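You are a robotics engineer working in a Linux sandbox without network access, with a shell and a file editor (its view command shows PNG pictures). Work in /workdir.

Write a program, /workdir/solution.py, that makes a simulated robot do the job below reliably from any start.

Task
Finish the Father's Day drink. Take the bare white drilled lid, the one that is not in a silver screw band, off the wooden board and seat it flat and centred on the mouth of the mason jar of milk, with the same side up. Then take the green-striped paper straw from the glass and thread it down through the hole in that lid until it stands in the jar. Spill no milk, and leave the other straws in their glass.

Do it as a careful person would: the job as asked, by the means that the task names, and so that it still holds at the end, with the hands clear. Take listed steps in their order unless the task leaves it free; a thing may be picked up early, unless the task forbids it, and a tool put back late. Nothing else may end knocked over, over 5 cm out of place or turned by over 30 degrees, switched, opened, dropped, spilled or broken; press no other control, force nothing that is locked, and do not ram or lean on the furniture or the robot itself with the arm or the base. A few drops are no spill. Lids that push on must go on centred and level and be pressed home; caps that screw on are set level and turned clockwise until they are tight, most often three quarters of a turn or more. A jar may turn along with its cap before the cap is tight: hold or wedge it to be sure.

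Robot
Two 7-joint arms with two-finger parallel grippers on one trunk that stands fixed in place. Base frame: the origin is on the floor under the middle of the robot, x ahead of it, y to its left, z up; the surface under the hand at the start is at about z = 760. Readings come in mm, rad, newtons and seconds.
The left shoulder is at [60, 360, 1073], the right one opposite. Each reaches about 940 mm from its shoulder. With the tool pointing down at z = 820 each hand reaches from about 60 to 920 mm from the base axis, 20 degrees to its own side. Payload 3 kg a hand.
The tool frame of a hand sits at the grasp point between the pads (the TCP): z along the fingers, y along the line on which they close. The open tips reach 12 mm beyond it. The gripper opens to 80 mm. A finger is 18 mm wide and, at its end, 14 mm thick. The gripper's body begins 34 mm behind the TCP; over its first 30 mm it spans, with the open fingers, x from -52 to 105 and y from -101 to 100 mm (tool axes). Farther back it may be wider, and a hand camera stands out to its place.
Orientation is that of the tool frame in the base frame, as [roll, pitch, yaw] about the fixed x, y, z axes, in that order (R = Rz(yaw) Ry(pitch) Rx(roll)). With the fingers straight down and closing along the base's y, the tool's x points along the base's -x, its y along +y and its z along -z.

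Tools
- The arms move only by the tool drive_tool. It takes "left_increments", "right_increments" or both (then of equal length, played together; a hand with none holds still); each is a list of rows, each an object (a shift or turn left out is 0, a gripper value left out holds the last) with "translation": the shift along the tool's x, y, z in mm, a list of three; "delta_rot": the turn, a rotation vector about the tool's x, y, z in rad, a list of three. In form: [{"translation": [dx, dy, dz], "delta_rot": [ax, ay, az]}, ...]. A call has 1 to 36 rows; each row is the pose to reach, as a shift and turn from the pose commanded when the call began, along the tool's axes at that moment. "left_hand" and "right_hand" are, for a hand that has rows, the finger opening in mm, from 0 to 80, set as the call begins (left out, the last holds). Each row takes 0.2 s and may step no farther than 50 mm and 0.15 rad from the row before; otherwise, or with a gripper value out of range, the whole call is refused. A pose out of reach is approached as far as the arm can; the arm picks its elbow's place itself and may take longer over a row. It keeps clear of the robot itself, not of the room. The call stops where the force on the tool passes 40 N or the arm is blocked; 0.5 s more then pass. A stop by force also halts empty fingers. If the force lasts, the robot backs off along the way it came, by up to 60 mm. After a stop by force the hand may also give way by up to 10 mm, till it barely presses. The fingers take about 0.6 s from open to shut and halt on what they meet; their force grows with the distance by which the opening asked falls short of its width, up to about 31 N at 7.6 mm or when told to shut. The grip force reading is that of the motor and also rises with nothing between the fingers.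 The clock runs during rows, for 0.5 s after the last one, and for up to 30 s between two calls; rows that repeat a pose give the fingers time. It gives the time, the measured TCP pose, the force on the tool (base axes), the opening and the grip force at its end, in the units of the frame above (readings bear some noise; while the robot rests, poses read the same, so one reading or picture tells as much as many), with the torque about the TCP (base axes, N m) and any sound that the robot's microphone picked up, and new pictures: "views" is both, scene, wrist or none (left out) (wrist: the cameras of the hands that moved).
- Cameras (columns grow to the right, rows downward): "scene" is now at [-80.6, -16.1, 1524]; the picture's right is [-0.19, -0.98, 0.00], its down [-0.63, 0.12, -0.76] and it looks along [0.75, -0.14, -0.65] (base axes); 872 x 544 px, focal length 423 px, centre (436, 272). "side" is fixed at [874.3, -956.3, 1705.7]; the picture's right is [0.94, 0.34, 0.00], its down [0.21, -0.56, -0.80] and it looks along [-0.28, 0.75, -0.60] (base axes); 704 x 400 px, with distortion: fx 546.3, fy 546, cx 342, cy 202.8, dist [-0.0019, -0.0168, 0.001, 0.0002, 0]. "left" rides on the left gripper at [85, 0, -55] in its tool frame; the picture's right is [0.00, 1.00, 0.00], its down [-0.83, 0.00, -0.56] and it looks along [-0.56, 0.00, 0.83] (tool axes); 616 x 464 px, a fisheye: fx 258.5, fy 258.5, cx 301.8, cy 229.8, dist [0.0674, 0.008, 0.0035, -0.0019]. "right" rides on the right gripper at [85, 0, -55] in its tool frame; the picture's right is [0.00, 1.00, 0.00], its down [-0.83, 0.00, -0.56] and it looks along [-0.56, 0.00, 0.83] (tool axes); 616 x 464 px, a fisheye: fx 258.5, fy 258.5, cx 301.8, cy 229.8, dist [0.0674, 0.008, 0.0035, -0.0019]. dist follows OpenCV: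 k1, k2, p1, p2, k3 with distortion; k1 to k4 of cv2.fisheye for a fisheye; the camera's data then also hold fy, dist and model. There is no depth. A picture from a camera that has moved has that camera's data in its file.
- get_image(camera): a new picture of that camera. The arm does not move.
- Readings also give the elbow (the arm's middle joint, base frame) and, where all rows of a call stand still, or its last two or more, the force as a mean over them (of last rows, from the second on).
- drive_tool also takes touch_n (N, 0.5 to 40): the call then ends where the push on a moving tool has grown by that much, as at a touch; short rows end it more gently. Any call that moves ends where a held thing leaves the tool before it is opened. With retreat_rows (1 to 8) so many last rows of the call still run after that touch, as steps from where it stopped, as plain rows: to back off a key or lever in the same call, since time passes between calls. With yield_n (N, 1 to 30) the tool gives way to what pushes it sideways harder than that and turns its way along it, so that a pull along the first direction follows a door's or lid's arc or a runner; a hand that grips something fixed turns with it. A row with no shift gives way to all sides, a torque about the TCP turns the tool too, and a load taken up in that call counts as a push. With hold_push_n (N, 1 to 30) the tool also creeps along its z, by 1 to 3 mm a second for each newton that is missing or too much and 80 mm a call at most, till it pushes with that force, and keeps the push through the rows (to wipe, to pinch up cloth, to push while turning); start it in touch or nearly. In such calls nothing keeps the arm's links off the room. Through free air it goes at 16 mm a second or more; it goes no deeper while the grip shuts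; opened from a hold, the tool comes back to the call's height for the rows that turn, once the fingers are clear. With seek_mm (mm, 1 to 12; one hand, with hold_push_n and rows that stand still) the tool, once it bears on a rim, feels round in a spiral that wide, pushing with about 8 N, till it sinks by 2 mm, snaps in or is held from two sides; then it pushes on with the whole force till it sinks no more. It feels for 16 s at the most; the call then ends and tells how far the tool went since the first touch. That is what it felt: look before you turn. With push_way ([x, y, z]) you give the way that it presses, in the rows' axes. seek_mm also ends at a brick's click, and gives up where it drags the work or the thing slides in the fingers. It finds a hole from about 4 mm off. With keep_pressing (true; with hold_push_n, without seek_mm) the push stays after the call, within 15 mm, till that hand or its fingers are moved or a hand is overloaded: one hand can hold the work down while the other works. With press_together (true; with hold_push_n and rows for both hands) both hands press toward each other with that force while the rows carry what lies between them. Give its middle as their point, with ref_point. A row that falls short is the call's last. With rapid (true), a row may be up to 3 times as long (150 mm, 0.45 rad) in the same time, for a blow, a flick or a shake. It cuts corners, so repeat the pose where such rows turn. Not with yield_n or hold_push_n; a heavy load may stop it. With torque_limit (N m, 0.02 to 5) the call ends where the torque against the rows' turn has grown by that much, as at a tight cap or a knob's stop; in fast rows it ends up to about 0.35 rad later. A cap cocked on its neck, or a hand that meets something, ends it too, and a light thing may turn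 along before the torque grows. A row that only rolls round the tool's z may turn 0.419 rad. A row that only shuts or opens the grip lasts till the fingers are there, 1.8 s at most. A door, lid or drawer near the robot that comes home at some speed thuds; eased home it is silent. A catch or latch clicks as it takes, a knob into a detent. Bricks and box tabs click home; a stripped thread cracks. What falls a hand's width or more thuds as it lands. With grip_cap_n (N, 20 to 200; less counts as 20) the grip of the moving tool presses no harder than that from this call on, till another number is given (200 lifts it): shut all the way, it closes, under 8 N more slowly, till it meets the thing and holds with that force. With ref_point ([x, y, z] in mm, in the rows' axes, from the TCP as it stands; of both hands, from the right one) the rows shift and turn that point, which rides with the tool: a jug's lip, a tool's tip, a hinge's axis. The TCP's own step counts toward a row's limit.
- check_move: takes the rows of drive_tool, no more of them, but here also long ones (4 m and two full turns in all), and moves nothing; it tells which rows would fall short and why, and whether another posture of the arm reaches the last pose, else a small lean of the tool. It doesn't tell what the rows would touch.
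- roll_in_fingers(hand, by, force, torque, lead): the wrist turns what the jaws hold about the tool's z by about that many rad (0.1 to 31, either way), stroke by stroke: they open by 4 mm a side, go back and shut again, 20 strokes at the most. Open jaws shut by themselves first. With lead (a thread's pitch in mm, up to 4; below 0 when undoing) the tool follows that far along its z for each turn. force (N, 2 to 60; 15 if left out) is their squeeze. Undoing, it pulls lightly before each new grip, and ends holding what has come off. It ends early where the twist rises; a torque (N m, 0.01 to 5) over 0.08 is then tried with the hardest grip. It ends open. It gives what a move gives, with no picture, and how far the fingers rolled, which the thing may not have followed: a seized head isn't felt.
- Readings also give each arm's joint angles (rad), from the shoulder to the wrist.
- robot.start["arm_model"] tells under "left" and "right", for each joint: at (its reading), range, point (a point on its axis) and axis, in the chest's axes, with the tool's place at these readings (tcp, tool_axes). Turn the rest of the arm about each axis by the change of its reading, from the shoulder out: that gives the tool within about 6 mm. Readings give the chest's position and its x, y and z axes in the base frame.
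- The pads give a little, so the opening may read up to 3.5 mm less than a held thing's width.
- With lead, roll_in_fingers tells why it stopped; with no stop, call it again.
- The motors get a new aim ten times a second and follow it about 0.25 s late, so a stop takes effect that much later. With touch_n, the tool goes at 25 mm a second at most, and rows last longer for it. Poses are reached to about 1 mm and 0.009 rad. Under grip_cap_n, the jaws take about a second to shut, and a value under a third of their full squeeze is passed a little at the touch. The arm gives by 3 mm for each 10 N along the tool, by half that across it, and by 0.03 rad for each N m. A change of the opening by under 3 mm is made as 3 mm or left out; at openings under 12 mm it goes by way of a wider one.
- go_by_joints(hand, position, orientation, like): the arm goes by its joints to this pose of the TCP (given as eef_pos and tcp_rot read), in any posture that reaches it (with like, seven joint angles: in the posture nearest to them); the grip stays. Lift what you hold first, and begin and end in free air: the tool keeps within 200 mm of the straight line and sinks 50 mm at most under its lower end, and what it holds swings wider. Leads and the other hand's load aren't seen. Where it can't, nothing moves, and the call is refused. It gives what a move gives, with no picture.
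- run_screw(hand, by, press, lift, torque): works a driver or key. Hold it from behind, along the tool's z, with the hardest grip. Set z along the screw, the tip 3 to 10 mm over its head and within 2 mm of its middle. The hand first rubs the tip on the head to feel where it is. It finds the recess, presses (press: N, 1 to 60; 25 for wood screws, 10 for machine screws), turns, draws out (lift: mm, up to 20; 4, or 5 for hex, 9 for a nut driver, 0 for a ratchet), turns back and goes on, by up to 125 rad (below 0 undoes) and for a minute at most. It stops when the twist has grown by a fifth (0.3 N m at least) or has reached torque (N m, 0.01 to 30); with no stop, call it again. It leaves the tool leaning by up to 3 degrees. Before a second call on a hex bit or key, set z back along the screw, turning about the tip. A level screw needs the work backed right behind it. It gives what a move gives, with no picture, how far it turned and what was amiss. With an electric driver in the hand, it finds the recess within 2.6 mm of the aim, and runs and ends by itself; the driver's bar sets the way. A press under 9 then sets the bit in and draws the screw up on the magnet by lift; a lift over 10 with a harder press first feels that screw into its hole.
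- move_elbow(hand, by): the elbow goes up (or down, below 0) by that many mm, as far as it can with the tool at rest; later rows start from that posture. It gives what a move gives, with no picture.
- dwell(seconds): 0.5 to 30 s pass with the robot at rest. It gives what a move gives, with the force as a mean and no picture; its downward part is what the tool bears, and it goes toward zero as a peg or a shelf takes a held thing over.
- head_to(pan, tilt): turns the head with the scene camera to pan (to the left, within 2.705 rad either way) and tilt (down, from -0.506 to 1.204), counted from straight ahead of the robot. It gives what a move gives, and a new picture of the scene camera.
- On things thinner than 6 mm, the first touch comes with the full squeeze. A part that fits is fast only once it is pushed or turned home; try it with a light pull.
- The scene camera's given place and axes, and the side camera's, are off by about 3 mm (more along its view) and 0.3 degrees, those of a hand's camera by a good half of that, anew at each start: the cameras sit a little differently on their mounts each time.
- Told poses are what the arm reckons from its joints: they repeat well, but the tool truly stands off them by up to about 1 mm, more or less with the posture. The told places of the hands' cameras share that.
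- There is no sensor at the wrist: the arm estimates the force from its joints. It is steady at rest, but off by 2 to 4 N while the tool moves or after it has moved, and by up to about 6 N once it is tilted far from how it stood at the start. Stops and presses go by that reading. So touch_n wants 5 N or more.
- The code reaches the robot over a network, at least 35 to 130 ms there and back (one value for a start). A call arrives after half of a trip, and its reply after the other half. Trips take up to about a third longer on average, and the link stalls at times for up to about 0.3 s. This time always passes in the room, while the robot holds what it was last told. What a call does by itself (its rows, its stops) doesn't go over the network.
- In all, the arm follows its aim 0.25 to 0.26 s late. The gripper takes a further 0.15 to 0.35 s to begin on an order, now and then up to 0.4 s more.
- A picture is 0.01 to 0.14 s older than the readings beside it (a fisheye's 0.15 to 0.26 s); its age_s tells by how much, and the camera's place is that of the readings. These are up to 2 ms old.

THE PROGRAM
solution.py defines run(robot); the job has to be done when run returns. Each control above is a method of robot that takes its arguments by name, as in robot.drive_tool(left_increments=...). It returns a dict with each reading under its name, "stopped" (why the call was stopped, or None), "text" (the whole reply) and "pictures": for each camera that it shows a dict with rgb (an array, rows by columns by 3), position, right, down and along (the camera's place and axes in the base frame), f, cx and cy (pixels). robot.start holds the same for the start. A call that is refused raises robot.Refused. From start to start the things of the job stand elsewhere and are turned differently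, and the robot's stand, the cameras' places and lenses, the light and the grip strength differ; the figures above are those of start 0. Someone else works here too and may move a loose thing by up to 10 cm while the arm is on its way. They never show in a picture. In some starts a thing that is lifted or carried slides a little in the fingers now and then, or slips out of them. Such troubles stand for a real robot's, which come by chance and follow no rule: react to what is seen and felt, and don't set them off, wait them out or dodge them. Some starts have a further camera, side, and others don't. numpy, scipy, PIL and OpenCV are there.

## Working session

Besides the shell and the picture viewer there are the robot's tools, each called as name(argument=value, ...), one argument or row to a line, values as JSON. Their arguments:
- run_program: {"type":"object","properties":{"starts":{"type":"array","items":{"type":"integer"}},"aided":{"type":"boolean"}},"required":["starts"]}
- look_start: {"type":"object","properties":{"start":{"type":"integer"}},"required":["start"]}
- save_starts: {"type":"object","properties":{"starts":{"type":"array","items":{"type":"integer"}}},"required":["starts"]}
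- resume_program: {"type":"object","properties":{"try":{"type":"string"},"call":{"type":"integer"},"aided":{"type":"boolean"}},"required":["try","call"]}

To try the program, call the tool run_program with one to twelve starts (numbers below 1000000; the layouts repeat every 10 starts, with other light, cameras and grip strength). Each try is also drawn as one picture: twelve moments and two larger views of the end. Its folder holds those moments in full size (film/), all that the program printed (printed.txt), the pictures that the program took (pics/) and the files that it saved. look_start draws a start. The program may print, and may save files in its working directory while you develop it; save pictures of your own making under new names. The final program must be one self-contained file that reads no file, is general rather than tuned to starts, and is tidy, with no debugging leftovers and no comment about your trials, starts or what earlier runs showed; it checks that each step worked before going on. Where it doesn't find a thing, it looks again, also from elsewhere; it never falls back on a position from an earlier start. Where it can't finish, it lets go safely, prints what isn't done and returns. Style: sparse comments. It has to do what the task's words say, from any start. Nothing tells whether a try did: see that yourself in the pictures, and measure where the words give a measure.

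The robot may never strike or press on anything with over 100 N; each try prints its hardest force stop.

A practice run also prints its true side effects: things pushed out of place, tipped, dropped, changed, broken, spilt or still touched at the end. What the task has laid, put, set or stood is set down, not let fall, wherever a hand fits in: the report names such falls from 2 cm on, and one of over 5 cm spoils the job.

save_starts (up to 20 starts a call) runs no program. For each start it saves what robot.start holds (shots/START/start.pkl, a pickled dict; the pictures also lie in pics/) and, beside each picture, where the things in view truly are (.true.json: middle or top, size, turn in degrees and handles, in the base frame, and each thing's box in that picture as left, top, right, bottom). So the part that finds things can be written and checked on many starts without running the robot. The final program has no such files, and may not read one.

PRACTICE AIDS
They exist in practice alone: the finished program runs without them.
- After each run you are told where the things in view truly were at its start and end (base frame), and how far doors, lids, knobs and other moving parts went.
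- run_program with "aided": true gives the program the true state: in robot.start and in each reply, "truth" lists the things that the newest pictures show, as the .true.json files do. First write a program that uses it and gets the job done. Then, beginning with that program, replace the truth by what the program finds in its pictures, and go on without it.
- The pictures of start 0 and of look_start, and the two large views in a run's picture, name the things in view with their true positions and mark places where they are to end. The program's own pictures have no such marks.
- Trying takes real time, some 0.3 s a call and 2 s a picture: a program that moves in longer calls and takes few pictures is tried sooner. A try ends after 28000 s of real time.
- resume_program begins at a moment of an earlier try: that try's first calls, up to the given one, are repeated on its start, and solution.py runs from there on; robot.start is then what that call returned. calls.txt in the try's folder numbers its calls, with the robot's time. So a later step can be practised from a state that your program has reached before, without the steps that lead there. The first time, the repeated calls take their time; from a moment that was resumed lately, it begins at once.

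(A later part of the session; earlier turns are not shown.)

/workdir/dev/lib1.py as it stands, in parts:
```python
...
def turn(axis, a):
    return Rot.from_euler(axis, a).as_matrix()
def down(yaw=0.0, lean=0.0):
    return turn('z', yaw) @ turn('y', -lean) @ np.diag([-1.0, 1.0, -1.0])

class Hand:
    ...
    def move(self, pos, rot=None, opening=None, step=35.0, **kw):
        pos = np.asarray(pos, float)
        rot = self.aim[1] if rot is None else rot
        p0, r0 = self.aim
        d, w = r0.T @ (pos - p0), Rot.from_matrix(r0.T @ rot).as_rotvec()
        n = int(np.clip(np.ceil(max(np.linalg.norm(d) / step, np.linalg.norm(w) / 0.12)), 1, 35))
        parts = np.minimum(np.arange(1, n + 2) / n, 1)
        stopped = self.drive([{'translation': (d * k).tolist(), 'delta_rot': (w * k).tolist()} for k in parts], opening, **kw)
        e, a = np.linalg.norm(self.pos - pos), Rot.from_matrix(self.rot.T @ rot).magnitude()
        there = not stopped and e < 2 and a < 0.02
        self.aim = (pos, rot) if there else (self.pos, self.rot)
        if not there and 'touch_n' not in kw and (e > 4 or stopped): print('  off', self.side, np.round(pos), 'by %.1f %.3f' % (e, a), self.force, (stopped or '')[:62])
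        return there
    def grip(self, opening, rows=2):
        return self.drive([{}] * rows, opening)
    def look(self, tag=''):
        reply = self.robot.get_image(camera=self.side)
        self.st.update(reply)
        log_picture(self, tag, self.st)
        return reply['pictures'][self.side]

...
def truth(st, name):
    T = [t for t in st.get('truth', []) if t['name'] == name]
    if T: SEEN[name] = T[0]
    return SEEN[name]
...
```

```bash
cd /workdir && for r in runs/017_* runs/013_* runs/014_* runs/007_* runs/008_* runs/003*; do echo == $r; cut -c1-200 $r/printed.txt | head -8; done; cat runs/017_start23/calls.txt | cut -c1-200
```

```text
== runs/017_start21
held 64.8 18.0 ([649.0, 221.0, 820.0], -89.0, 0) 805.6999999999999
held 65.3 17.8 ([620.0, 156.0, 820.0], -89.0, 0) 806.8
held 65.3 17.7 ([605.0, -231.0, 927.0], 148.0, 0)
touch 87.30000000000007 [-0.5 -1.   0.3] ([605.0, -231.0, 882.0], 148.0, 0)
seated ([605.0, -231.0, 882.0], 148.0, 0) ([604.0, -231.0, 821.0], -24.0, 0)
(6.0 0.1)(6.0 0.0)(6.0 0.0)(6.0 0.1)(6.0 0.1)(6.0 0.0)(6.0 0.1)(6.0 0.0)(6.0 0.1)(6.2 0.1)(6.2 0.0)(6.7 0.0)lifted 6.7 0.1 ([953.0, -175.0, 857.0], -154.0, 27)
over 6.7 0.1 ([953.0, -175.0, 857.0], -154.0, 27) ([604.0, -231.0, 821.0], -24.0, 0)
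in 6.7 0.1 [-1.5 -0.6 -0.4] ([953.0, -175.0, 857.0], -154.0, 27) ([605.0, -231.0, 882.0], 148.0, 0)
== runs/017_start22
held 64.5 20.1 ([549.0, 220.0, 820.0], -90.0, 0) 805.5
  off left [ 405. -183. 1030.] by 58.7 0.287 [-0.7 -0.3 -1. ] stopped in row 16 (left hand): the held thing left the tool; the commanded pose is now the
held 62.4 0.0 ([424.0, 288.0, 762.0], 164.0, 0)
LOST LID
== runs/017_start23
held 64.4 20.9 ([599.0, 170.0, 820.0], -94.0, 0) 806.9
  off left [ 599.  170. 1030.] by 48.7 0.007 [-2.   1.1 -0.1] stopped in row 7 (left hand): the held thing left the tool; the commanded pose is now the 
held 61.6 0.1 ([586.0, 169.0, 795.0], -109.0, 0)
LOST LID
== runs/017_start24
held 64.6 17.9 ([550.0, 221.0, 820.0], -90.0, 0) 805.5999999999999
  off left [ 465. -235. 1030.] by 369.1 1.661 [-0.3  1.4  0.1] stopped in row 4 (left hand): the held thing left the tool; the commanded pose is now the 
held 61.9 0.0 ([546.0, 173.0, 795.0], -98.0, 0)
LOST LID
== runs/017_start25
held 64.5 17.8 ([598.0, 171.0, 820.0], -94.0, 0) 805.8
held 64.5 17.2 ([513.0, -79.0, 930.0], 155.0, 0)
touch 88.5 [-0.7  0.1  2. ] ([513.0, -80.0, 884.0], 155.0, 0)
seated ([513.0, -80.0, 882.0], 155.0, 0) ([512.0, -81.0, 821.0], 7.0, 0)
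(6.0 0.0)(6.0 0.1)(6.0 0.0)(6.0 0.1)(6.0 0.1)(6.0 0.1)(6.0 0.2)(6.0 0.1)(6.0 0.0)(6.0 0.1)(6.0 0.0)(6.0 0.0)lifted 6.0 0.1 ([902.0, -224.0, 857.0], -160.0, 27)
over 6.0 0.0 ([902.0, -223.0, 857.0], -161.0, 27) ([512.0, -81.0, 821.0], 7.0, 0)
in 6.0 0.1 [-0.1  0.3  1.7] ([902.0, -223.0, 857.0], -161.0, 27) ([513.0, -80.0, 882.0], 155.0, 0)
deep 6.0 0.1 [0.2 0.2 1.7] ([902.0, -223.0, 857.0], -161.0, 27) ([513.0, -80.0, 882.0], 155.0, 0)
== runs/017_start26
held 64.6 17.6 ([600.0, 220.0, 819.0], -90.0, 0) 805.0
  off left [ 438. -157. 1030.] by 78.6 0.397 [-1.3  1.   0.9] stopped in row 15 (left hand): the held thing left the tool; the commanded pose is now the
held 61.5 0.1 ([515.0, -16.0, 762.0], 152.0, 180)
LOST LID
== runs/017_start27
  off left [600. 170. 832.] by 0.2 0.004 [-1.9 -1.8 -1. ] stopped in row 4 (left hand): the held thing left the tool; the commanded pose is now the 
held 62.4 0.0 ([600.0, 170.0, 795.0], -92.0, 0) 806.9
held 62.4 0.0 ([600.0, 170.0, 795.0], -92.0, 0)
LOST LID
== runs/017_start28
held 64.6 18.2 ([550.0, 220.0, 820.0], -91.0, 0) 805.5
  off left [ 550.  220. 1030.] by 0.9 0.005 [-0.5  0.  -3.1] stopped in row 9 (left hand): the held thing left the tool; the commanded pose is now the 
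held 61.8 0.1 ([551.0, 220.0, 795.0], -92.0, 0)
LOST LID
== runs/017_start29
held 65.0 21.9 ([650.0, 171.0, 820.0], -91.0, 0) 807.0999999999999
  off left [ 636. -151. 1030.] by 171.7 0.954 [-1.3 -1.3  1.6] stopped in row 8 (left hand): the held thing left the tool; the commanded pose is now the 
held 62.2 0.1 ([663.0, -8.0, 762.0], 122.0, 0)
LOST LID
== runs/013_start20
start [550. 170. 795.] [461. -98. 821.] [[852.0, -226.0, 858.0]]
Traceback (most recent call last):
  File "solution.py", line 70, in run
    try: job(robot)
== runs/013_start21
start [650. 220. 795.] [ 604. -231.  821.] [[952.0, -176.0, 858.0]]
Traceback (most recent call last):
  File "solution.py", line 70, in run
    try: job(robot)
== runs/013_start22
start [550. 220. 795.] [ 466. -124.  821.] [[852.0, -176.0, 858.0]]
Traceback (most recent call last):
  File "solution.py", line 70, in run
    try: job(robot)
== runs/014_start20
start [550. 170. 795.] [461. -98. 821.] [[852.0, -226.0, 858.0]]
lid [550. 170. 795.] [550. 170. 795.]
  off left [550. 170. 800.] by 7.0 0.004 [-1.5 -1.4  1.6] stopped in row 8 (left hand): the force on the tool changed by as much as was asked; the c
held 65.6 25.2 ([550.0, 170.0, 820.0], -90.0, 0) 807.3
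  off left [ 401. -158. 1030.] by 3.4 0.009 [ 0.2  0.9 -0.4] 
jar [461. -98. 821.] [461. -98. 821.] ([404.0, -160.0, 1017.0], 156.0, 1)
held 65.6 25.5 ([462.0, -98.0, 927.0], 156.0, 1)
  off left [461. -98. 889.] by 5.2 0.002 [-0.4 -0.9  2. ] stopped in row 8 (left hand): the force on the tool changed by as much as was asked; the c
== runs/014_start21
start [650. 220. 795.] [ 604. -231.  821.] [[952.0, -176.0, 858.0]]
lid [650. 220. 795.] [650. 220. 795.]
  off left [650. 220. 800.] by 5.4 0.003 [ 1.1 -0.9  2.1] stopped in row 10 (left hand): the force on the tool changed by as much as was asked; the 
held 66.0 0.1 ([650.0, 221.0, 795.0], -89.0, 0) 805.6999999999999
  off right [652. 226. 925.] by 40.7 0.013 [ 0.4 -0.1  0.5] 
lid [652. 226. 795.] [652. 226. 795.]
  off right [652. 226. 840.] by 96.8 0.006 [ 0.  -0.3  0.6] 
  off right [652. 226. 812.] by 103.3 0.011 [-0.4 -0.9 -0.4] 
== runs/007_start0
move right [ 767.7 -263.5 1056.1] -> [ 767.2 -263.7 1055.8] rot err 0.002 F [-1.5, -2.1, -2.9] open 20.3 0.1 None
move right [ 804.4 -247.2  969.9] -> [ 804.  -247.2  969.4] rot err 0.002 F [-0.9, -0.3, -0.9] open 20.3 0.1 None
move right [ 819.4 -240.5  934.6] -> [ 820.4 -240.   935.3] rot err 0.002 F [-4.1, -0.8, 1.0] open 14.3 0.0 None
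(6.0, 3.5, None) ([853.0, -225.0, 858.0], -154.0, 25, [6.0, 6.0, 197.0])
move right [ 763.8 -265.2 1065.1] -> [ 763.2 -265.2 1064.8] rot err 0.002 F [-1.8, 1.4, 1.1] open 6.0 3.5 None
([796.0, -250.0, 988.0], -154.0, 26, [6.0, 6.0, 197.0])
(4.4, 18.3, None)
{'name': 'paper straw', 'centre': [796.0, -250.0, 987.0], 'size': [6.0, 6.0, 197.0], 'yaw': -154.0, 'tilt': 26, 'foot_top_z': [897.0, 1077.0]}
== runs/007_start2
move right [ 767.7 -213.5 1056.1] -> [ 767.7 -213.2 1055.3] rot err 0.004 F [1.9, -0.2, -1.4] open 20.4 0.0 None
move right [ 804.4 -197.2  969.9] -> [ 803.9 -197.3  970.6] rot err 0.006 F [0.8, -0.8, -1.4] open 20.4 0.1 None
move right [ 819.4 -190.5  934.6] -> [ 819.9 -190.5  934.2] rot err 0.005 F [2.4, -1.2, -1.3] open 14.1 0.2 None
t: 10.6
left_eef_pos: [622.2, 149.9, 1111.6]
left_tcp_rot: [3.141, -0.002, -3.14]
left_ft_force: [0.6, -0.3, 1.6]
left_mean force: [0.62, -0.29, 1.63]
== runs/007_start4
move left [550. 220. 855.] -> [549.7 220.3 854.4] rot err 0.004 F [-0.9, 2.7, -2.4] open 80.0 0.0 None
move left [550. 220. 811.] -> [550.2 220.  811.5] rot err 0.005 F [0.7, 2.5, -2.2] open 80.0 0.0 None
move left [550. 220. 800.] -> [550. 220. 807.] rot err 0.004 F [0.8, 1.3, -0.3] open 80.0 0.1 stopped in row 8 (left hand): the force on the tool changed by as much as was asked; the commanded pose no
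move left [550.  220.  807.7] -> [550.  219.6 807.1] rot err 0.009 F [1.3, 1.3, -0.7] open 80.0 0.1 None
67.6 [(67.9, 0.1), (67.9, 0.0), (67.9, 0.0), (67.9, 0.2), (67.9, 0.0), (67.9, 0.1), (67.9, 0.1), (67.9, 0.1), (67.9, 0.1), (67.9, 0.0)] ([550.0, 220.0, 795.0], -90.0, 0, [68.0, 68.0, 4.0])
67.3 [(67.5, 1.3), (67.5, 1.0), (67.5, 0.1), (67.5, 0.0), (67.5, 0.1), (67.5, 0.1), (67.5, 0.0), (67.5, 0.1), (67.5, 0.1), (67.5, 0.0)] ([550.0, 219.0, 795.0], -90.0, 0, [68.0, 68.0, 4.0])
67.1 [(67.5, 0.1), (67.5, 0.0), (67.5, 0.0), (67.5, 0.0), (67.5, 0.1), (67.5, 0.0), (67.5, 0.0), (67.5, 0.0), (67.5, 0.1), (67.5, 0.2)] ([550.0, 219.0, 795.0], -90.0, 0, [68.0, 68.0, 4.0])
66.9 [(67.5, 2.9), (66.3, 31.9), (67.5, 2.8), (66.3, 31.6), (67.5, 3.5), (66.3, 31.0), (67.5, 3.2), (66.3, 31.0), (67.5, 3.7), (66.3, 31.9)] ([550.0, 219.0, 795.0], -90.0, 0, [68.0, 68.0, 4.0])
== runs/007_start5
move right [ 817.7 -263.5 1056.1] -> [ 817.6 -262.8 1055.7] rot err 0.002 F [-0.5, -0.7, -0.6] open 20.3 0.1 None
move right [ 854.4 -247.2  969.9] -> [ 854.7 -247.3  970.9] rot err 0.002 F [-0.5, -0.8, -0.3] open 20.3 0.1 None
move right [ 869.4 -240.5  934.6] -> [ 869.3 -240.6  934.4] rot err 0.002 F [-1.1, -1.4, -0.3] open 14.2 0.1 None
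(6.7, 0.1, None) ([903.0, -226.0, 858.0], -153.0, 26, [6.0, 6.0, 197.0])
(5.9, 1.1, None) ([903.0, -225.0, 857.0], -153.0, 27, [6.0, 6.0, 197.0])
move right [ 813.8 -265.2 1065.1] -> [ 813.2 -263.8 1064.8] rot err 0.003 F [0.2, 0.4, -2.2] open 5.9 1.6 None
([848.0, -249.0, 988.0], -153.0, 27, [6.0, 6.0, 197.0])
move right [ 600 -200 1150] -> [ 599.6 -198.7 1149.8] rot err 0.005 F [-0.2, -0.6, -1.2] open 5.9 2.1 None
== runs/008_start0
move right [ 450 -480 1150] -> [ 449.4 -480.3 1149.7] rot err 0.003 F [-2.0, 0.6, -0.9] open 80.1 0.1 None
move left [550. 170. 855.] -> [550.1 170.1 855. ] rot err 0.006 F [0.5, -1.4, 2.5] open 80.1 0.0 None
move left [550. 170. 811.] -> [549.7 170.3 810.7] rot err 0.004 F [-0.6, -1.1, 1.6] open 80.1 0.0 None
move left [550. 170. 800.] -> [550.2 170.2 806.2] rot err 0.006 F [-0.1, -0.2, 1.7] open 80.1 0.0 stopped in row 7 (left hand): the force on the tool changed by as much as was asked; the commanded pos
move left [550.  170.  806.6] -> [550.3 170.1 806.5] rot err 0.004 F [0.7, -0.8, 2.6] open 80.1 0.0 None
(66.8, 17.7, None) ([550.0, 171.0, 795.0], -90.0, 0, [793.0, 797.0])
move left [550. 170. 950.] -> [549.3 170.1 949.8] rot err 0.003 F [0.8, 0.8, -0.1] open 66.8 17.9 None
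([549.0, 171.0, 938.0], -90.0, 0, [936.0, 940.0])
== runs/008_start2
move right [ 450 -480 1150] -> [ 449.8 -480.6 1150.3] rot err 0.003 F [1.0, 0.8, -0.8] open 79.9 0.0 None
move left [550. 220. 855.] -> [549.7 220.  854.7] rot err 0.004 F [0.5, -0.4, 1.4] open 79.9 0.1 None
move left [550. 220. 811.] -> [550.1 220.4 811.4] rot err 0.006 F [0.9, -1.1, 0.5] open 79.9 0.1 None
move left [550. 220. 800.] -> [550.2 219.4 806.9] rot err 0.005 F [-0.3, -0.2, 1.3] open 79.9 0.1 stopped in row 8 (left hand): the force on the tool changed by as much as was asked; the commanded pos
move left [550.  220.  807.3] -> [549.8 220.5 807.2] rot err 0.005 F [-1.0, -0.5, 0.8] open 79.9 0.1 None
(66.6, 18.8, None) ([550.0, 220.0, 795.0], -90.0, 0, [793.0, 797.0])
move left [550. 220. 950.] -> [550.7 220.7 949.7] rot err 0.003 F [0.1, -0.9, -0.8] open 66.6 19.1 None
([551.0, 221.0, 937.0], -90.0, 0, [935.0, 939.0])
== runs/008_start4
move right [ 450 -480 1150] -> [ 450.1 -480.2 1150. ] rot err 0.002 F [-0.4, 1.1, 0.6] open 80.0 0.0 None
move left [550. 220. 855.] -> [550.  220.4 854.4] rot err 0.001 F [1.0, 0.8, 0.2] open 80.0 0.0 None
move left [550. 220. 811.] -> [549.8 219.5 811.2] rot err 0.002 F [0.3, 1.7, -1.5] open 80.0 0.1 None
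move left [550. 220. 800.] -> [550.  219.7 807.1] rot err 0.002 F [0.8, 1.8, -0.2] open 80.0 0.1 stopped in row 8 (left hand): the force on the tool changed by as much as was asked; the commanded pose
move left [550.  220.  807.5] -> [550.  219.7 807.1] rot err 0.002 F [1.1, 1.9, -0.1] open 80.0 0.0 None
(66.7, 19.1, None) ([550.0, 219.0, 795.0], -90.0, 0, [793.0, 797.0])
move left [550. 220. 950.] -> [549.5 220.1 949.9] rot err 0.003 F [0.7, 0.8, -2.2] open 66.7 19.2 None
([549.0, 220.0, 938.0], -90.0, 0, [936.0, 940.0])
== runs/003_start1
<class 'list'> [{'name': 'drilled jar lid', 'centre': [650.0, 220.0, 795.0], 'size': [68.0, 68.0, 4.0], 'yaw': -90.0, 'tilt': 0, 'foot_top_z': [793.0, 797.0]}, {'name': 'mason jar', 'centre': [604.0, 
0 0 {'stopped': None, 'text': 'left hand would fall short: row 1 (row 1: the arm would meet the other arm; short by 73.0 mm and 0.0 rad; no clear posture reaches the last pose from here; it does with 
0 -0.8 {'stopped': None, 'text': 'left hand would fall short: row 1 (row 1: the arm would meet the other arm; short by 73.0 mm and 0.14 rad; no clear posture reaches the last pose from here; it does w
0.2 0 {'stopped': None, 'text': 'left hand would fall short: row 1 (row 1: the arm would meet the other arm; short by 77.0 mm and 0.035 rad; no clear posture reaches the last pose from here; it does w
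0.2 -0.8 {'stopped': None, 'text': 'left hand would fall short: row 1 (row 1: the arm would meet the other arm; short by 44.0 mm and 0.087 rad; no clear posture reaches the last pose from here; it doe
0.4 0 {'stopped': None, 'text': 'left hand would fall short: row 1 (row 1: the arm would meet the other arm; short by 60.0 mm and 0.052 rad; no clear posture reaches the last pose from here; it does w
0.4 -0.8 {'stopped': None, 'text': 'every row is in reach', 'every row is in reach': '', 'truth': [{'name': 'drilled jar lid', 'centre': [650.0, 220.0, 795.0], 'size': [68.0, 68.0, 4.0], 'yaw': -90.0,
move left [650. 220. 995.] -> [650.4 220.  994.6] rot err 0.001 F [2.0, 0.7, -0.1] open 80.1 0.0 None
1 2.0 s drive_tool
2 4.2 s drive_tool
3 4.2 s get_image
4 5.6 s drive_tool
5 5.7 s get_image
6 6.6 s drive_tool
7 9.0 s drive_tool
8 9.9 s drive_tool
9 10.0 s get_image
10 11.6 s drive_tool
11 13.0 s drive_tool
12 13.0 s get_image
13 14.7 s drive_tool
14 18.9 s drive_tool
15 18.9 s get_image
16 20.7 s drive_tool
17 20.8 s get_image
18 22.1 s drive_tool
19 22.2 s get_image
```

```bash
cd /workdir && cat > dev/e14.py <<'E'
def run(robot):
    st = {}
    H = Hand(robot, 'left', st); LID = 'drilled jar lid'
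    lid = np.array(truth(st, LID)['centre'], float)
    home = np.array([lid[0], lid[1], 0])
    out = []
    for trial in range(4):
        u = truth(st, LID); lid = u['centre']
        if lid[2] < 790 or u['tilt'] > 5: break
        Q = down(np.radians((u['yaw'] + 15) % 30 - 15 + 15 * (trial % 2)))
        H.move([lid[0], lid[1], 830], Q, opening=80)
        H.move([lid[0], lid[1], 806.5], step=6)
        H.grip(62, 4); t0 = st['t']; o = H.opening, H.squeeze
        H.move([lid[0], lid[1], 818], step=6)
        for k in range(16):
            H.move(home + [0, 60 * (k % 2), 818], step=15)
            if H.squeeze < 5: break
        out.append((o, round(st['t'] - t0), 'LOST' if H.squeeze < 5 else 'kept'))
        if H.squeeze > 5: H.move(home + [0, 0, 807.5], step=8)
        H.grip(80, 3)
        H.move([H.pos[0], H.pos[1], 830], step=10)
    print(out)
E
sed -i "s/if not there and 'touch_n' not in kw and (e > 4 or stopped): print/if 0: print/" dev/lib1.py
cat dev/lib1.py dev/e14.py > solution.py
```

```text
(no output)
```

run_program(
  starts=[0,2,4,20,21,25],
  aided=true,
)

```text
start 0: the program ran to its end; ended at 74 s after 50 calls; force stops 0; side effects: none; picture: runs/023_start0/film.png
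truly, at the start (base frame, mm): drilled jar lid middle [550.0, 170.0, 795.0], turned -90.0 degrees; mason jar middle [461.0, -98.0, 821.0], turned -115.0 degrees; paper straw middle [852.0, -226.0, 858.0], turned -156.0 degrees; bottle cap middle [510.0, -430.0, 977.0], turned -105.0 degrees; original almond milk bottle middle [510.0, -430.0, 871.0], turned -105.0 degrees; screw band middle [653.0, 83.0, 801.0], turned -15.0 degrees; pine backing board middle [591.0, 240.0, 776.0], turned -90.0 degrees; pilot-holed jar lid middle [653.0, 83.0, 796.0], turned -15.0 degrees; clippers handle middle [663.0, -200.0, 765.0], turned to 20.0 degrees (shut 0.0, open 20.0)
truly, at the end (base frame, mm): drilled jar lid middle [550.0, 191.0, 795.0], turned -94.0 degrees; mason jar middle [461.0, -98.0, 821.0], turned -115.0 degrees; paper straw middle [852.0, -226.0, 858.0], turned -156.0 degrees; pine backing board middle [591.0, 240.0, 776.0], turned -90.0 degrees; screw band middle [653.0, 83.0, 801.0], turned -15.0 degrees; pilot-holed jar lid middle [653.0, 83.0, 796.0], turned -15.0 degrees; drill chuck middle [753.0, 94.0, 796.0], turned to -0.0 degrees (shut 0.0, open 360.0); bottle cap middle [510.0, -430.0, 977.0], turned -105.0 degrees; chalk marker middle [532.0, 531.0, 768.0], turned -86.0 degrees; marker cap middle [582.0, 535.0, 768.0], turned -86.0 degrees; drill trigger middle [842.0, 106.0, 795.0], slid to -0.0 (shut 0.0, open 7.0); drill speed switch middle [815.0, 31.0, 794.0], slid to 0.0 (shut 0.0, open 9.0); cordless drill middle [868.0, 105.0, 794.0], turned 153.0 degrees; original almond milk bottle middle [510.0, -430.0, 871.0], turned -105.0 degrees; battery pack middle [916.0, 188.0, 794.0], turned 153.0 degrees; oval chalkboard sticker middle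 [614.0, 601.0, 761.0], turned -94.0 degrees
truly, parts that move: clippers handle turns from 0 (shut) to 20 (open) degrees: 20 at the start, 20 to 20 on the way, 20 at the end; drill chuck turns from 0 (shut) to 360 (open) degrees: -0 at the start, -0 to -0 on the way, -0 at the end; drill trigger slides from 0 (shut) to 7 (open) mm: -0 at the start, -0 to -0 on the way, -0 at the end; drill speed switch slides from 0 (shut) to 9 (open) mm: 0 at the start, 0 to 0 on the way, 0 at the end
[((66.8, 18.2), 8, 'LOST'), ((64.5, 17.9), 4, 'LOST'), ((66.8, 18.6), 24, 'LOST'), ((64.5, 18.2), 8, 'LOST')]

start 2: the program ran to its end; ended at 142 s after 92 calls; force stops 0; side effects: none; picture: runs/023_start2/film.png
truly, at the start (base frame, mm): drilled jar lid middle [550.0, 220.0, 795.0], turned -90.0 degrees; mason jar middle [466.0, -124.0, 821.0], turned 103.0 degrees; paper straw middle [852.0, -176.0, 858.0], turned -156.0 degrees; bottle cap middle [510.0, -380.0, 977.0], turned -105.0 degrees; original almond milk bottle middle [510.0, -380.0, 871.0], turned -105.0 degrees; screw band middle [653.0, 133.0, 801.0], turned -15.0 degrees; pilot-holed jar lid middle [653.0, 133.0, 796.0], turned -15.0 degrees; drill chuck middle [753.0, 144.0, 796.0], turned to -0.0 degrees (shut 0.0, open 360.0); pine backing board middle [591.0, 290.0, 776.0], turned -90.0 degrees; drill speed switch middle [815.0, 81.0, 794.0], slid to 0.0 (shut 0.0, open 9.0); drill trigger middle [842.0, 156.0, 795.0], slid to -0.0 (shut 0.0, open 7.0); centre punch middle [666.0, -298.0, 765.0], turned -15.0 degrees; cordless drill middle [868.0, 155.0, 794.0], turned 153.0 degrees; clippers handle middle [663.0, -150.0, 765.0], turned to 20.0 degrees (shut 0.0, open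 20.0); wire clippers middle [699.0, -161.0, 765.0], turned 70.0 degrees; battery pack middle [916.0, 238.0, 794.0], turned 153.0 degrees
truly, at the end (base frame, mm): drilled jar lid middle [550.0, 220.0, 795.0], turned -90.0 degrees; mason jar middle [466.0, -124.0, 821.0], turned 103.0 degrees; paper straw middle [852.0, -176.0, 858.0], turned -156.0 degrees; pine backing board middle [591.0, 290.0, 776.0], turned -90.0 degrees; screw band middle [653.0, 133.0, 801.0], turned -15.0 degrees; pilot-holed jar lid middle [653.0, 133.0, 796.0], turned -15.0 degrees; bottle cap middle [510.0, -380.0, 977.0], turned -105.0 degrees; drill chuck middle [753.0, 144.0, 796.0], turned to -0.0 degrees (shut 0.0, open 360.0); original almond milk bottle middle [510.0, -380.0, 871.0], turned -105.0 degrees; drill trigger middle [842.0, 156.0, 795.0], slid to -0.0 (shut 0.0, open 7.0); drill speed switch middle [815.0, 81.0, 794.0], slid to 0.0 (shut 0.0, open 9.0); cordless drill middle [868.0, 155.0, 794.0], turned 153.0 degrees; chalk marker middle [532.0, 581.0, 768.0], turned -86.0 degrees; marker cap middle [582.0, 585.0, 768.0], turned -86.0 degrees; battery pack middle [916.0, 238.0, 794.0], turned 153.0 degrees; centre punch middle [666.0, -298.0, 765.0], turned -15.0 degrees
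truly, parts that move: drill chuck turns from 0 (shut) to 360 (open) degrees: -0 at the start, -0 to -0 on the way, -0 at the end; drill speed switch slides from 0 (shut) to 9 (open) mm: 0 at the start, 0 to 0 on the way, 0 at the end; drill trigger slides from 0 (shut) to 7 (open) mm: -0 at the start, -0 to -0 on the way, -0 at the end; clippers handle turns from 0 (shut) to 20 (open) degrees: 20 at the start, 20 to 20 on the way, 20 at the end
[((66.6, 19.4), 25, 'kept'), ((64.8, 19.2), 25, 'kept'), ((66.6, 19.4), 25, 'kept'), ((64.4, 19.6), 25, 'kept')]

start 4: the program ran to its end; ended at 151 s after 92 calls; force stops 0; side effects: none; picture: runs/023_start4/film.png
truly, at the start (base frame, mm): drilled jar lid middle [550.0, 220.0, 795.0], turned -90.0 degrees; mason jar middle [525.0, -175.0, 821.0], turned -49.0 degrees; paper straw middle [852.0, -176.0, 858.0], turned -156.0 degrees; bottle cap middle [510.0, -380.0, 977.0], turned -105.0 degrees; original almond milk bottle middle [510.0, -380.0, 871.0], turned -105.0 degrees; screw band middle [653.0, 133.0, 801.0], turned -15.0 degrees; pilot-holed jar lid middle [653.0, 133.0, 796.0], turned -15.0 degrees; pine backing board middle [591.0, 290.0, 776.0], turned -90.0 degrees; drill chuck middle [753.0, 144.0, 796.0], turned to -0.0 degrees (shut 0.0, open 360.0)
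truly, at the end (base frame, mm): drilled jar lid middle [550.0, 220.0, 795.0], turned -90.0 degrees; mason jar middle [525.0, -175.0, 821.0], turned -49.0 degrees; paper straw middle [852.0, -176.0, 858.0], turned -156.0 degrees; pine backing board middle [591.0, 290.0, 776.0], turned -90.0 degrees; screw band middle [653.0, 133.0, 801.0], turned -15.0 degrees; pilot-holed jar lid middle [653.0, 133.0, 796.0], turned -15.0 degrees; drill chuck middle [753.0, 144.0, 796.0], turned to -0.0 degrees (shut 0.0, open 360.0); bottle cap middle [510.0, -380.0, 977.0], turned -105.0 degrees; drill trigger middle [842.0, 156.0, 795.0], slid to -0.0 (shut 0.0, open 7.0); drill speed switch middle [815.0, 81.0, 794.0], slid to 0.0 (shut 0.0, open 9.0); drill direction switch middle [849.0, 131.0, 798.0], slid to 4.0 (shut -4.0, open 4.0); cordless drill middle [868.0, 155.0, 794.0], turned 153.0 degrees; original almond milk bottle middle [510.0, -380.0, 871.0], turned -105.0 degrees; chalk marker middle [532.0, 581.0, 768.0], turned -86.0 degrees; marker cap middle [582.0, 585.0, 768.0], turned -86.0 degrees; battery pack middle [916.0, 238.0, 794.0], turned 153.0 degrees
truly, parts that move: drill chuck turns from 0 (shut) to 360 (open) degrees: -0 at the start, -0 to -0 on the way, -0 at the end; drill trigger slides from 0 (shut) to 7 (open) mm: -0 at the start, -0 to -0 on the way, -0 at the end; drill speed switch slides from 0 (shut) to 9 (open) mm: 0 at the start, 0 to 0 on the way, 0 at the end; drill direction switch slides from -4 (shut) to 4 (open) mm: 4 at the start, 4 to 4 on the way, 4 at the end
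[((66.3, 32.8), 27, 'kept'), ((64.4, 19.7), 27, 'kept'), ((66.3, 33.4), 27, 'kept'), ((64.4, 19.6), 27, 'kept')]

start 20: the program ran to its end; ended at 120 s after 79 calls; force stops 0; side effects: none; picture: runs/023_start20/film.png
truly, at the start (base frame, mm): drilled jar lid middle [550.0, 170.0, 795.0], turned -90.0 degrees; mason jar middle [461.0, -98.0, 821.0], turned -115.0 degrees; paper straw middle [852.0, -226.0, 858.0], turned -156.0 degrees; bottle cap middle [510.0, -430.0, 977.0], turned -105.0 degrees; original almond milk bottle middle [510.0, -430.0, 871.0], turned -105.0 degrees; screw band middle [653.0, 83.0, 801.0], turned -15.0 degrees; pilot-holed jar lid middle [653.0, 83.0, 796.0], turned -15.0 degrees; centre punch middle [666.0, -348.0, 765.0], turned -15.0 degrees; pine backing board middle [591.0, 240.0, 776.0], turned -90.0 degrees; clippers handle middle [663.0, -200.0, 765.0], turned to 20.0 degrees (shut 0.0, open 20.0); wire clippers middle [699.0, -211.0, 765.0], turned 70.0 degrees; drill chuck middle [753.0, 94.0, 796.0], turned to -0.0 degrees (shut 0.0, open 360.0); kitchen scale tare button middle [664.0, -570.0, 779.0], slid to -0.0 (shut 0.0, open 2.0)
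truly, at the end (base frame, mm): drilled jar lid middle [550.0, 212.0, 795.0], turned -92.0 degrees; mason jar middle [461.0, -98.0, 821.0], turned -115.0 degrees; paper straw middle [852.0, -226.0, 858.0], turned -156.0 degrees; pine backing board middle [591.0, 240.0, 776.0], turned -90.0 degrees; screw band middle [653.0, 83.0, 801.0], turned -15.0 degrees; pilot-holed jar lid middle [653.0, 83.0, 796.0], turned -15.0 degrees; bottle cap middle [510.0, -430.0, 977.0], turned -105.0 degrees; drill chuck middle [753.0, 94.0, 796.0], turned to -0.0 degrees (shut 0.0, open 360.0); original almond milk bottle middle [510.0, -430.0, 871.0], turned -105.0 degrees; drill trigger middle [842.0, 106.0, 795.0], slid to -0.0 (shut 0.0, open 7.0); drill speed switch middle [815.0, 31.0, 794.0], slid to 0.0 (shut 0.0, open 9.0); drill direction switch middle [849.0, 81.0, 798.0], slid to 4.0 (shut -4.0, open 4.0); cordless drill middle [868.0, 105.0, 794.0], turned 153.0 degrees; chalk marker middle [532.0, 531.0, 768.0], turned -86.0 degrees; marker cap middle [582.0, 535.0, 768.0], turned -86.0 degrees; battery pack middle [916.0, 188.0, 794.0], turned 153.0 degrees
truly, parts that move: clippers handle turns from 0 (shut) to 20 (open) degrees: 20 at the start, 20 to 20 on the way, 20 at the end; drill chuck turns from 0 (shut) to 360 (open) degrees: -0 at the start, -0 to -0 on the way, -0 at the end; kitchen scale tare button slides from 0 (shut) to 2 (open) mm: -0 at the start, -0 to -0 on the way, -0 at the end; drill trigger slides from 0 (shut) to 7 (open) mm: -0 at the start, -0 to -0 on the way, -0 at the end; drill speed switch slides from 0 (shut) to 9 (open) mm: 0 at the start, 0 to 0 on the way, 0 at the end; drill direction switch slides from -4 (shut) to 4 (open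) mm: 4 at the start, 4 to 4 on the way, 4 at the end
[((66.6, 20.4), 26, 'kept'), ((64.6, 17.0), 26, 'kept'), ((66.6, 20.5), 16, 'LOST'), ((64.6, 18.1), 18, 'LOST')]

start 21: the program ran to its end; ended at 144 s after 92 calls; force stops 0; side effects: none; picture: runs/023_start21/film.png
truly, at the start (base frame, mm): drilled jar lid middle [650.0, 220.0, 795.0], turned -90.0 degrees; mason jar middle [604.0, -231.0, 821.0], turned -24.0 degrees; paper straw middle [952.0, -176.0, 858.0], turned -156.0 degrees; bottle cap middle [610.0, -380.0, 977.0], turned -105.0 degrees; screw band middle [753.0, 133.0, 801.0], turned -15.0 degrees; pilot-holed jar lid middle [753.0, 133.0, 796.0], turned -15.0 degrees; pine backing board middle [691.0, 290.0, 776.0], turned -90.0 degrees; original almond milk bottle middle [610.0, -380.0, 871.0], turned -105.0 degrees; drill chuck middle [853.0, 144.0, 796.0], turned to -0.0 degrees (shut 0.0, open 360.0); drill speed switch middle [915.0, 81.0, 794.0], slid to 0.0 (shut 0.0, open 9.0)
truly, at the end (base frame, mm): drilled jar lid middle [649.0, 220.0, 795.0], turned -90.0 degrees; mason jar middle [604.0, -231.0, 821.0], turned -24.0 degrees; paper straw middle [952.0, -176.0, 858.0], turned -156.0 degrees; pine backing board middle [691.0, 290.0, 776.0], turned -90.0 degrees; screw band middle [753.0, 133.0, 801.0], turned -15.0 degrees; pilot-holed jar lid middle [753.0, 133.0, 796.0], turned -15.0 degrees; drill chuck middle [853.0, 144.0, 796.0], turned to -0.0 degrees (shut 0.0, open 360.0); bottle cap middle [610.0, -380.0, 977.0], turned -105.0 degrees; drill trigger middle [942.0, 156.0, 795.0], slid to -0.0 (shut 0.0, open 7.0); drill speed switch middle [915.0, 81.0, 794.0], slid to 0.0 (shut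 0.0, open 9.0); drill direction switch middle [949.0, 131.0, 798.0], slid to 4.0 (shut -4.0, open 4.0); cordless drill middle [968.0, 155.0, 794.0], turned 153.0 degrees; chalk marker middle [632.0, 581.0, 768.0], turned -86.0 degrees; marker cap middle [682.0, 585.0, 768.0], turned -86.0 degrees; battery pack middle [1016.0, 238.0, 794.0], turned 153.0 degrees; original almond milk bottle middle [610.0, -380.0, 871.0], turned -105.0 degrees
truly, parts that move: drill chuck turns from 0 (shut) to 360 (open) degrees: -0 at the start, -0 to -0 on the way, -0 at the end; drill speed switch slides from 0 (shut) to 9 (open) mm: 0 at the start, 0 to 0 on the way, 0 at the end; drill trigger slides from 0 (shut) to 7 (open) mm: -0 at the start, -0 to -0 on the way, -0 at the end; drill direction switch slides from -4 (shut) to 4 (open) mm: 4 at the start, 4 to 4 on the way, 4 at the end
[((66.7, 21.8), 26, 'kept'), ((64.6, 17.8), 26, 'kept'), ((66.7, 22.4), 26, 'kept'), ((64.6, 18.5), 26, 'kept')]

start 25: the program ran to its end; ended at 149 s after 92 calls; force stops 0; side effects: none; picture: runs/023_start25/film.png
truly, at the start (base frame, mm): drilled jar lid middle [600.0, 170.0, 795.0], turned -90.0 degrees; mason jar middle [512.0, -81.0, 821.0], turned 7.0 degrees; paper straw middle [902.0, -226.0, 858.0], turned -156.0 degrees; bottle cap middle [560.0, -430.0, 977.0], turned -105.0 degrees; original almond milk bottle middle [560.0, -430.0, 871.0], turned -105.0 degrees; clippers handle middle [713.0, -200.0, 765.0], turned to 20.0 degrees (shut 0.0, open 20.0); centre punch middle [716.0, -348.0, 765.0], turned -15.0 degrees; wire clippers middle [749.0, -211.0, 765.0], turned 70.0 degrees; screw band middle [703.0, 83.0, 801.0], turned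 -15.0 degrees; pilot-holed jar lid middle [703.0, 83.0, 796.0], turned -15.0 degrees; pine backing board middle [641.0, 240.0, 776.0], turned -90.0 degrees; paper straw middle [903.0, -193.0, 859.0], turned 110.0 degrees; paper straw middle [937.0, -227.0, 859.0], turned -70.0 degrees; paper straw middle [938.0, -194.0, 858.0], turned 24.0 degrees
truly, at the end (base frame, mm): drilled jar lid middle [600.0, 170.0, 795.0], turned -90.0 degrees; mason jar middle [512.0, -81.0, 821.0], turned 7.0 degrees; paper straw middle [902.0, -226.0, 858.0], turned -156.0 degrees; pine backing board middle [641.0, 240.0, 776.0], turned -90.0 degrees; screw band middle [703.0, 83.0, 801.0], turned -15.0 degrees; pilot-holed jar lid middle [703.0, 83.0, 796.0], turned -15.0 degrees; drill chuck middle [803.0, 94.0, 796.0], turned to -0.0 degrees (shut 0.0, open 360.0); bottle cap middle [560.0, -430.0, 977.0], turned -105.0 degrees; drill trigger middle [892.0, 106.0, 795.0], slid to -0.0 (shut 0.0, open 7.0); drill speed switch middle [865.0, 31.0, 794.0], slid to 0.0 (shut 0.0, open 9.0); drill direction switch middle [899.0, 81.0, 798.0], slid to 4.0 (shut -4.0, open 4.0); cordless drill middle [918.0, 105.0, 794.0], turned 153.0 degrees; original almond milk bottle middle [560.0, -430.0, 871.0], turned -105.0 degrees; chalk marker middle [582.0, 531.0, 768.0], turned -86.0 degrees; marker cap middle [632.0, 535.0, 768.0], turned -86.0 degrees; battery pack middle [966.0, 188.0, 794.0], turned 153.0 degrees
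truly, parts that move: clippers handle turns from 0 (shut) to 20 (open) degrees: 20 at the start, 20 to 20 on the way, 20 at the end; drill chuck turns from 0 (shut) to 360 (open) degrees: -0 at the start, -0 to -0 on the way, -0 at the end; drill trigger slides from 0 (shut) to 7 (open) mm: -0 at the start, -0 to -0 on the way, -0 at the end; drill speed switch slides from 0 (shut) to 9 (open) mm: 0 at the start, 0 to 0 on the way, 0 at the end; drill direction switch slides from -4 (shut) to 4 (open) mm: 4 at the start, 4 to 4 on the way, 4 at the end
[((66.5, 25.8), 27, 'kept'), ((64.5, 17.4), 27, 'kept'), ((66.5, 26.1), 27, 'kept'), ((64.5, 17.9), 27, 'kept')]
```

```bash
cd /workdir && cat > dev/e15.py <<'E'
def run(robot):
    st = {}
    L, R = Hand(robot, 'left', st), Hand(robot, 'right', st)
    LID, JAR, STRAW = 'drilled jar lid', 'mason jar', 'paper straw'
    c = lambda n: np.array(truth(st, n)['centre'], float)
    lid = c(LID)
    L.move([430, 380, 1120], down())
    straw = lid + [302, -396, 63]
    az = np.radians(-157.5)
    ax = np.array([np.sin(.445) * np.cos(az), np.sin(.445) * np.sin(az), np.cos(.445)])
    top = straw + 98.5 * ax
    G = down(az + np.pi, 0.445) @ turn('z', -np.radians(22.5))
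    R.move(top + 70 * ax, G, 40); R.look()
    R.move(top + 20 * ax, G, 26, step=20)
    R.move(top - 26 * ax, step=6)
    for k, ask in enumerate([5.7, 5.7, 5.6, 5.6, 5.5, 5.5, 5.4, 5.4]):
        R.grip(12.5 + 0.7 * (k % 5), 1); R.grip(ask, 2); print('(%.1f %.1f)' % (R.opening, R.squeeze), end='')
        if R.squeeze > 0.9 and R.opening < 5.75: break
    def inhand():
        S = [t for t in st['truth'] if t['name'] == STRAW]
        u = min(S, key=lambda t: np.linalg.norm(t['centre'] - R.pos - 70 * R.rot[:, 2])) if S else None
        return tuple(int(v) for v in np.round(R.rot.T @ (np.array(u['centre']) - R.pos))) + (u['tilt'],) if u else None
    t0 = st['t']; last = inhand(); out = [last]
    R.move(top + 105 * ax, step=20)
    R.move([R.pos[0], R.pos[1], 1090], step=20)
    home = np.array([lid[0] - 50, lid[1] - 420, 1090])
    R.move(home + [60, 50, 0], down(0.4)); home[2] = 950
    for k in range(26):
        R.move(home + [60 + 30 * (k % 2), 50, 0], step=15); R.look('k%d' % k) if k == 0 else None
        now = inhand()
        if now is None or last is None or np.abs(np.subtract(now, last)).max() > 1: out.append((round(st['t'] - t0), now, R.opening, R.squeeze)); last = now
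        if now is None or abs(now[0]) + abs(now[1]) > 40: break
    print(out, round(st['t'] - t0))
E
cat dev/lib1.py dev/e15.py > solution.py
```

```text
(no output)
```

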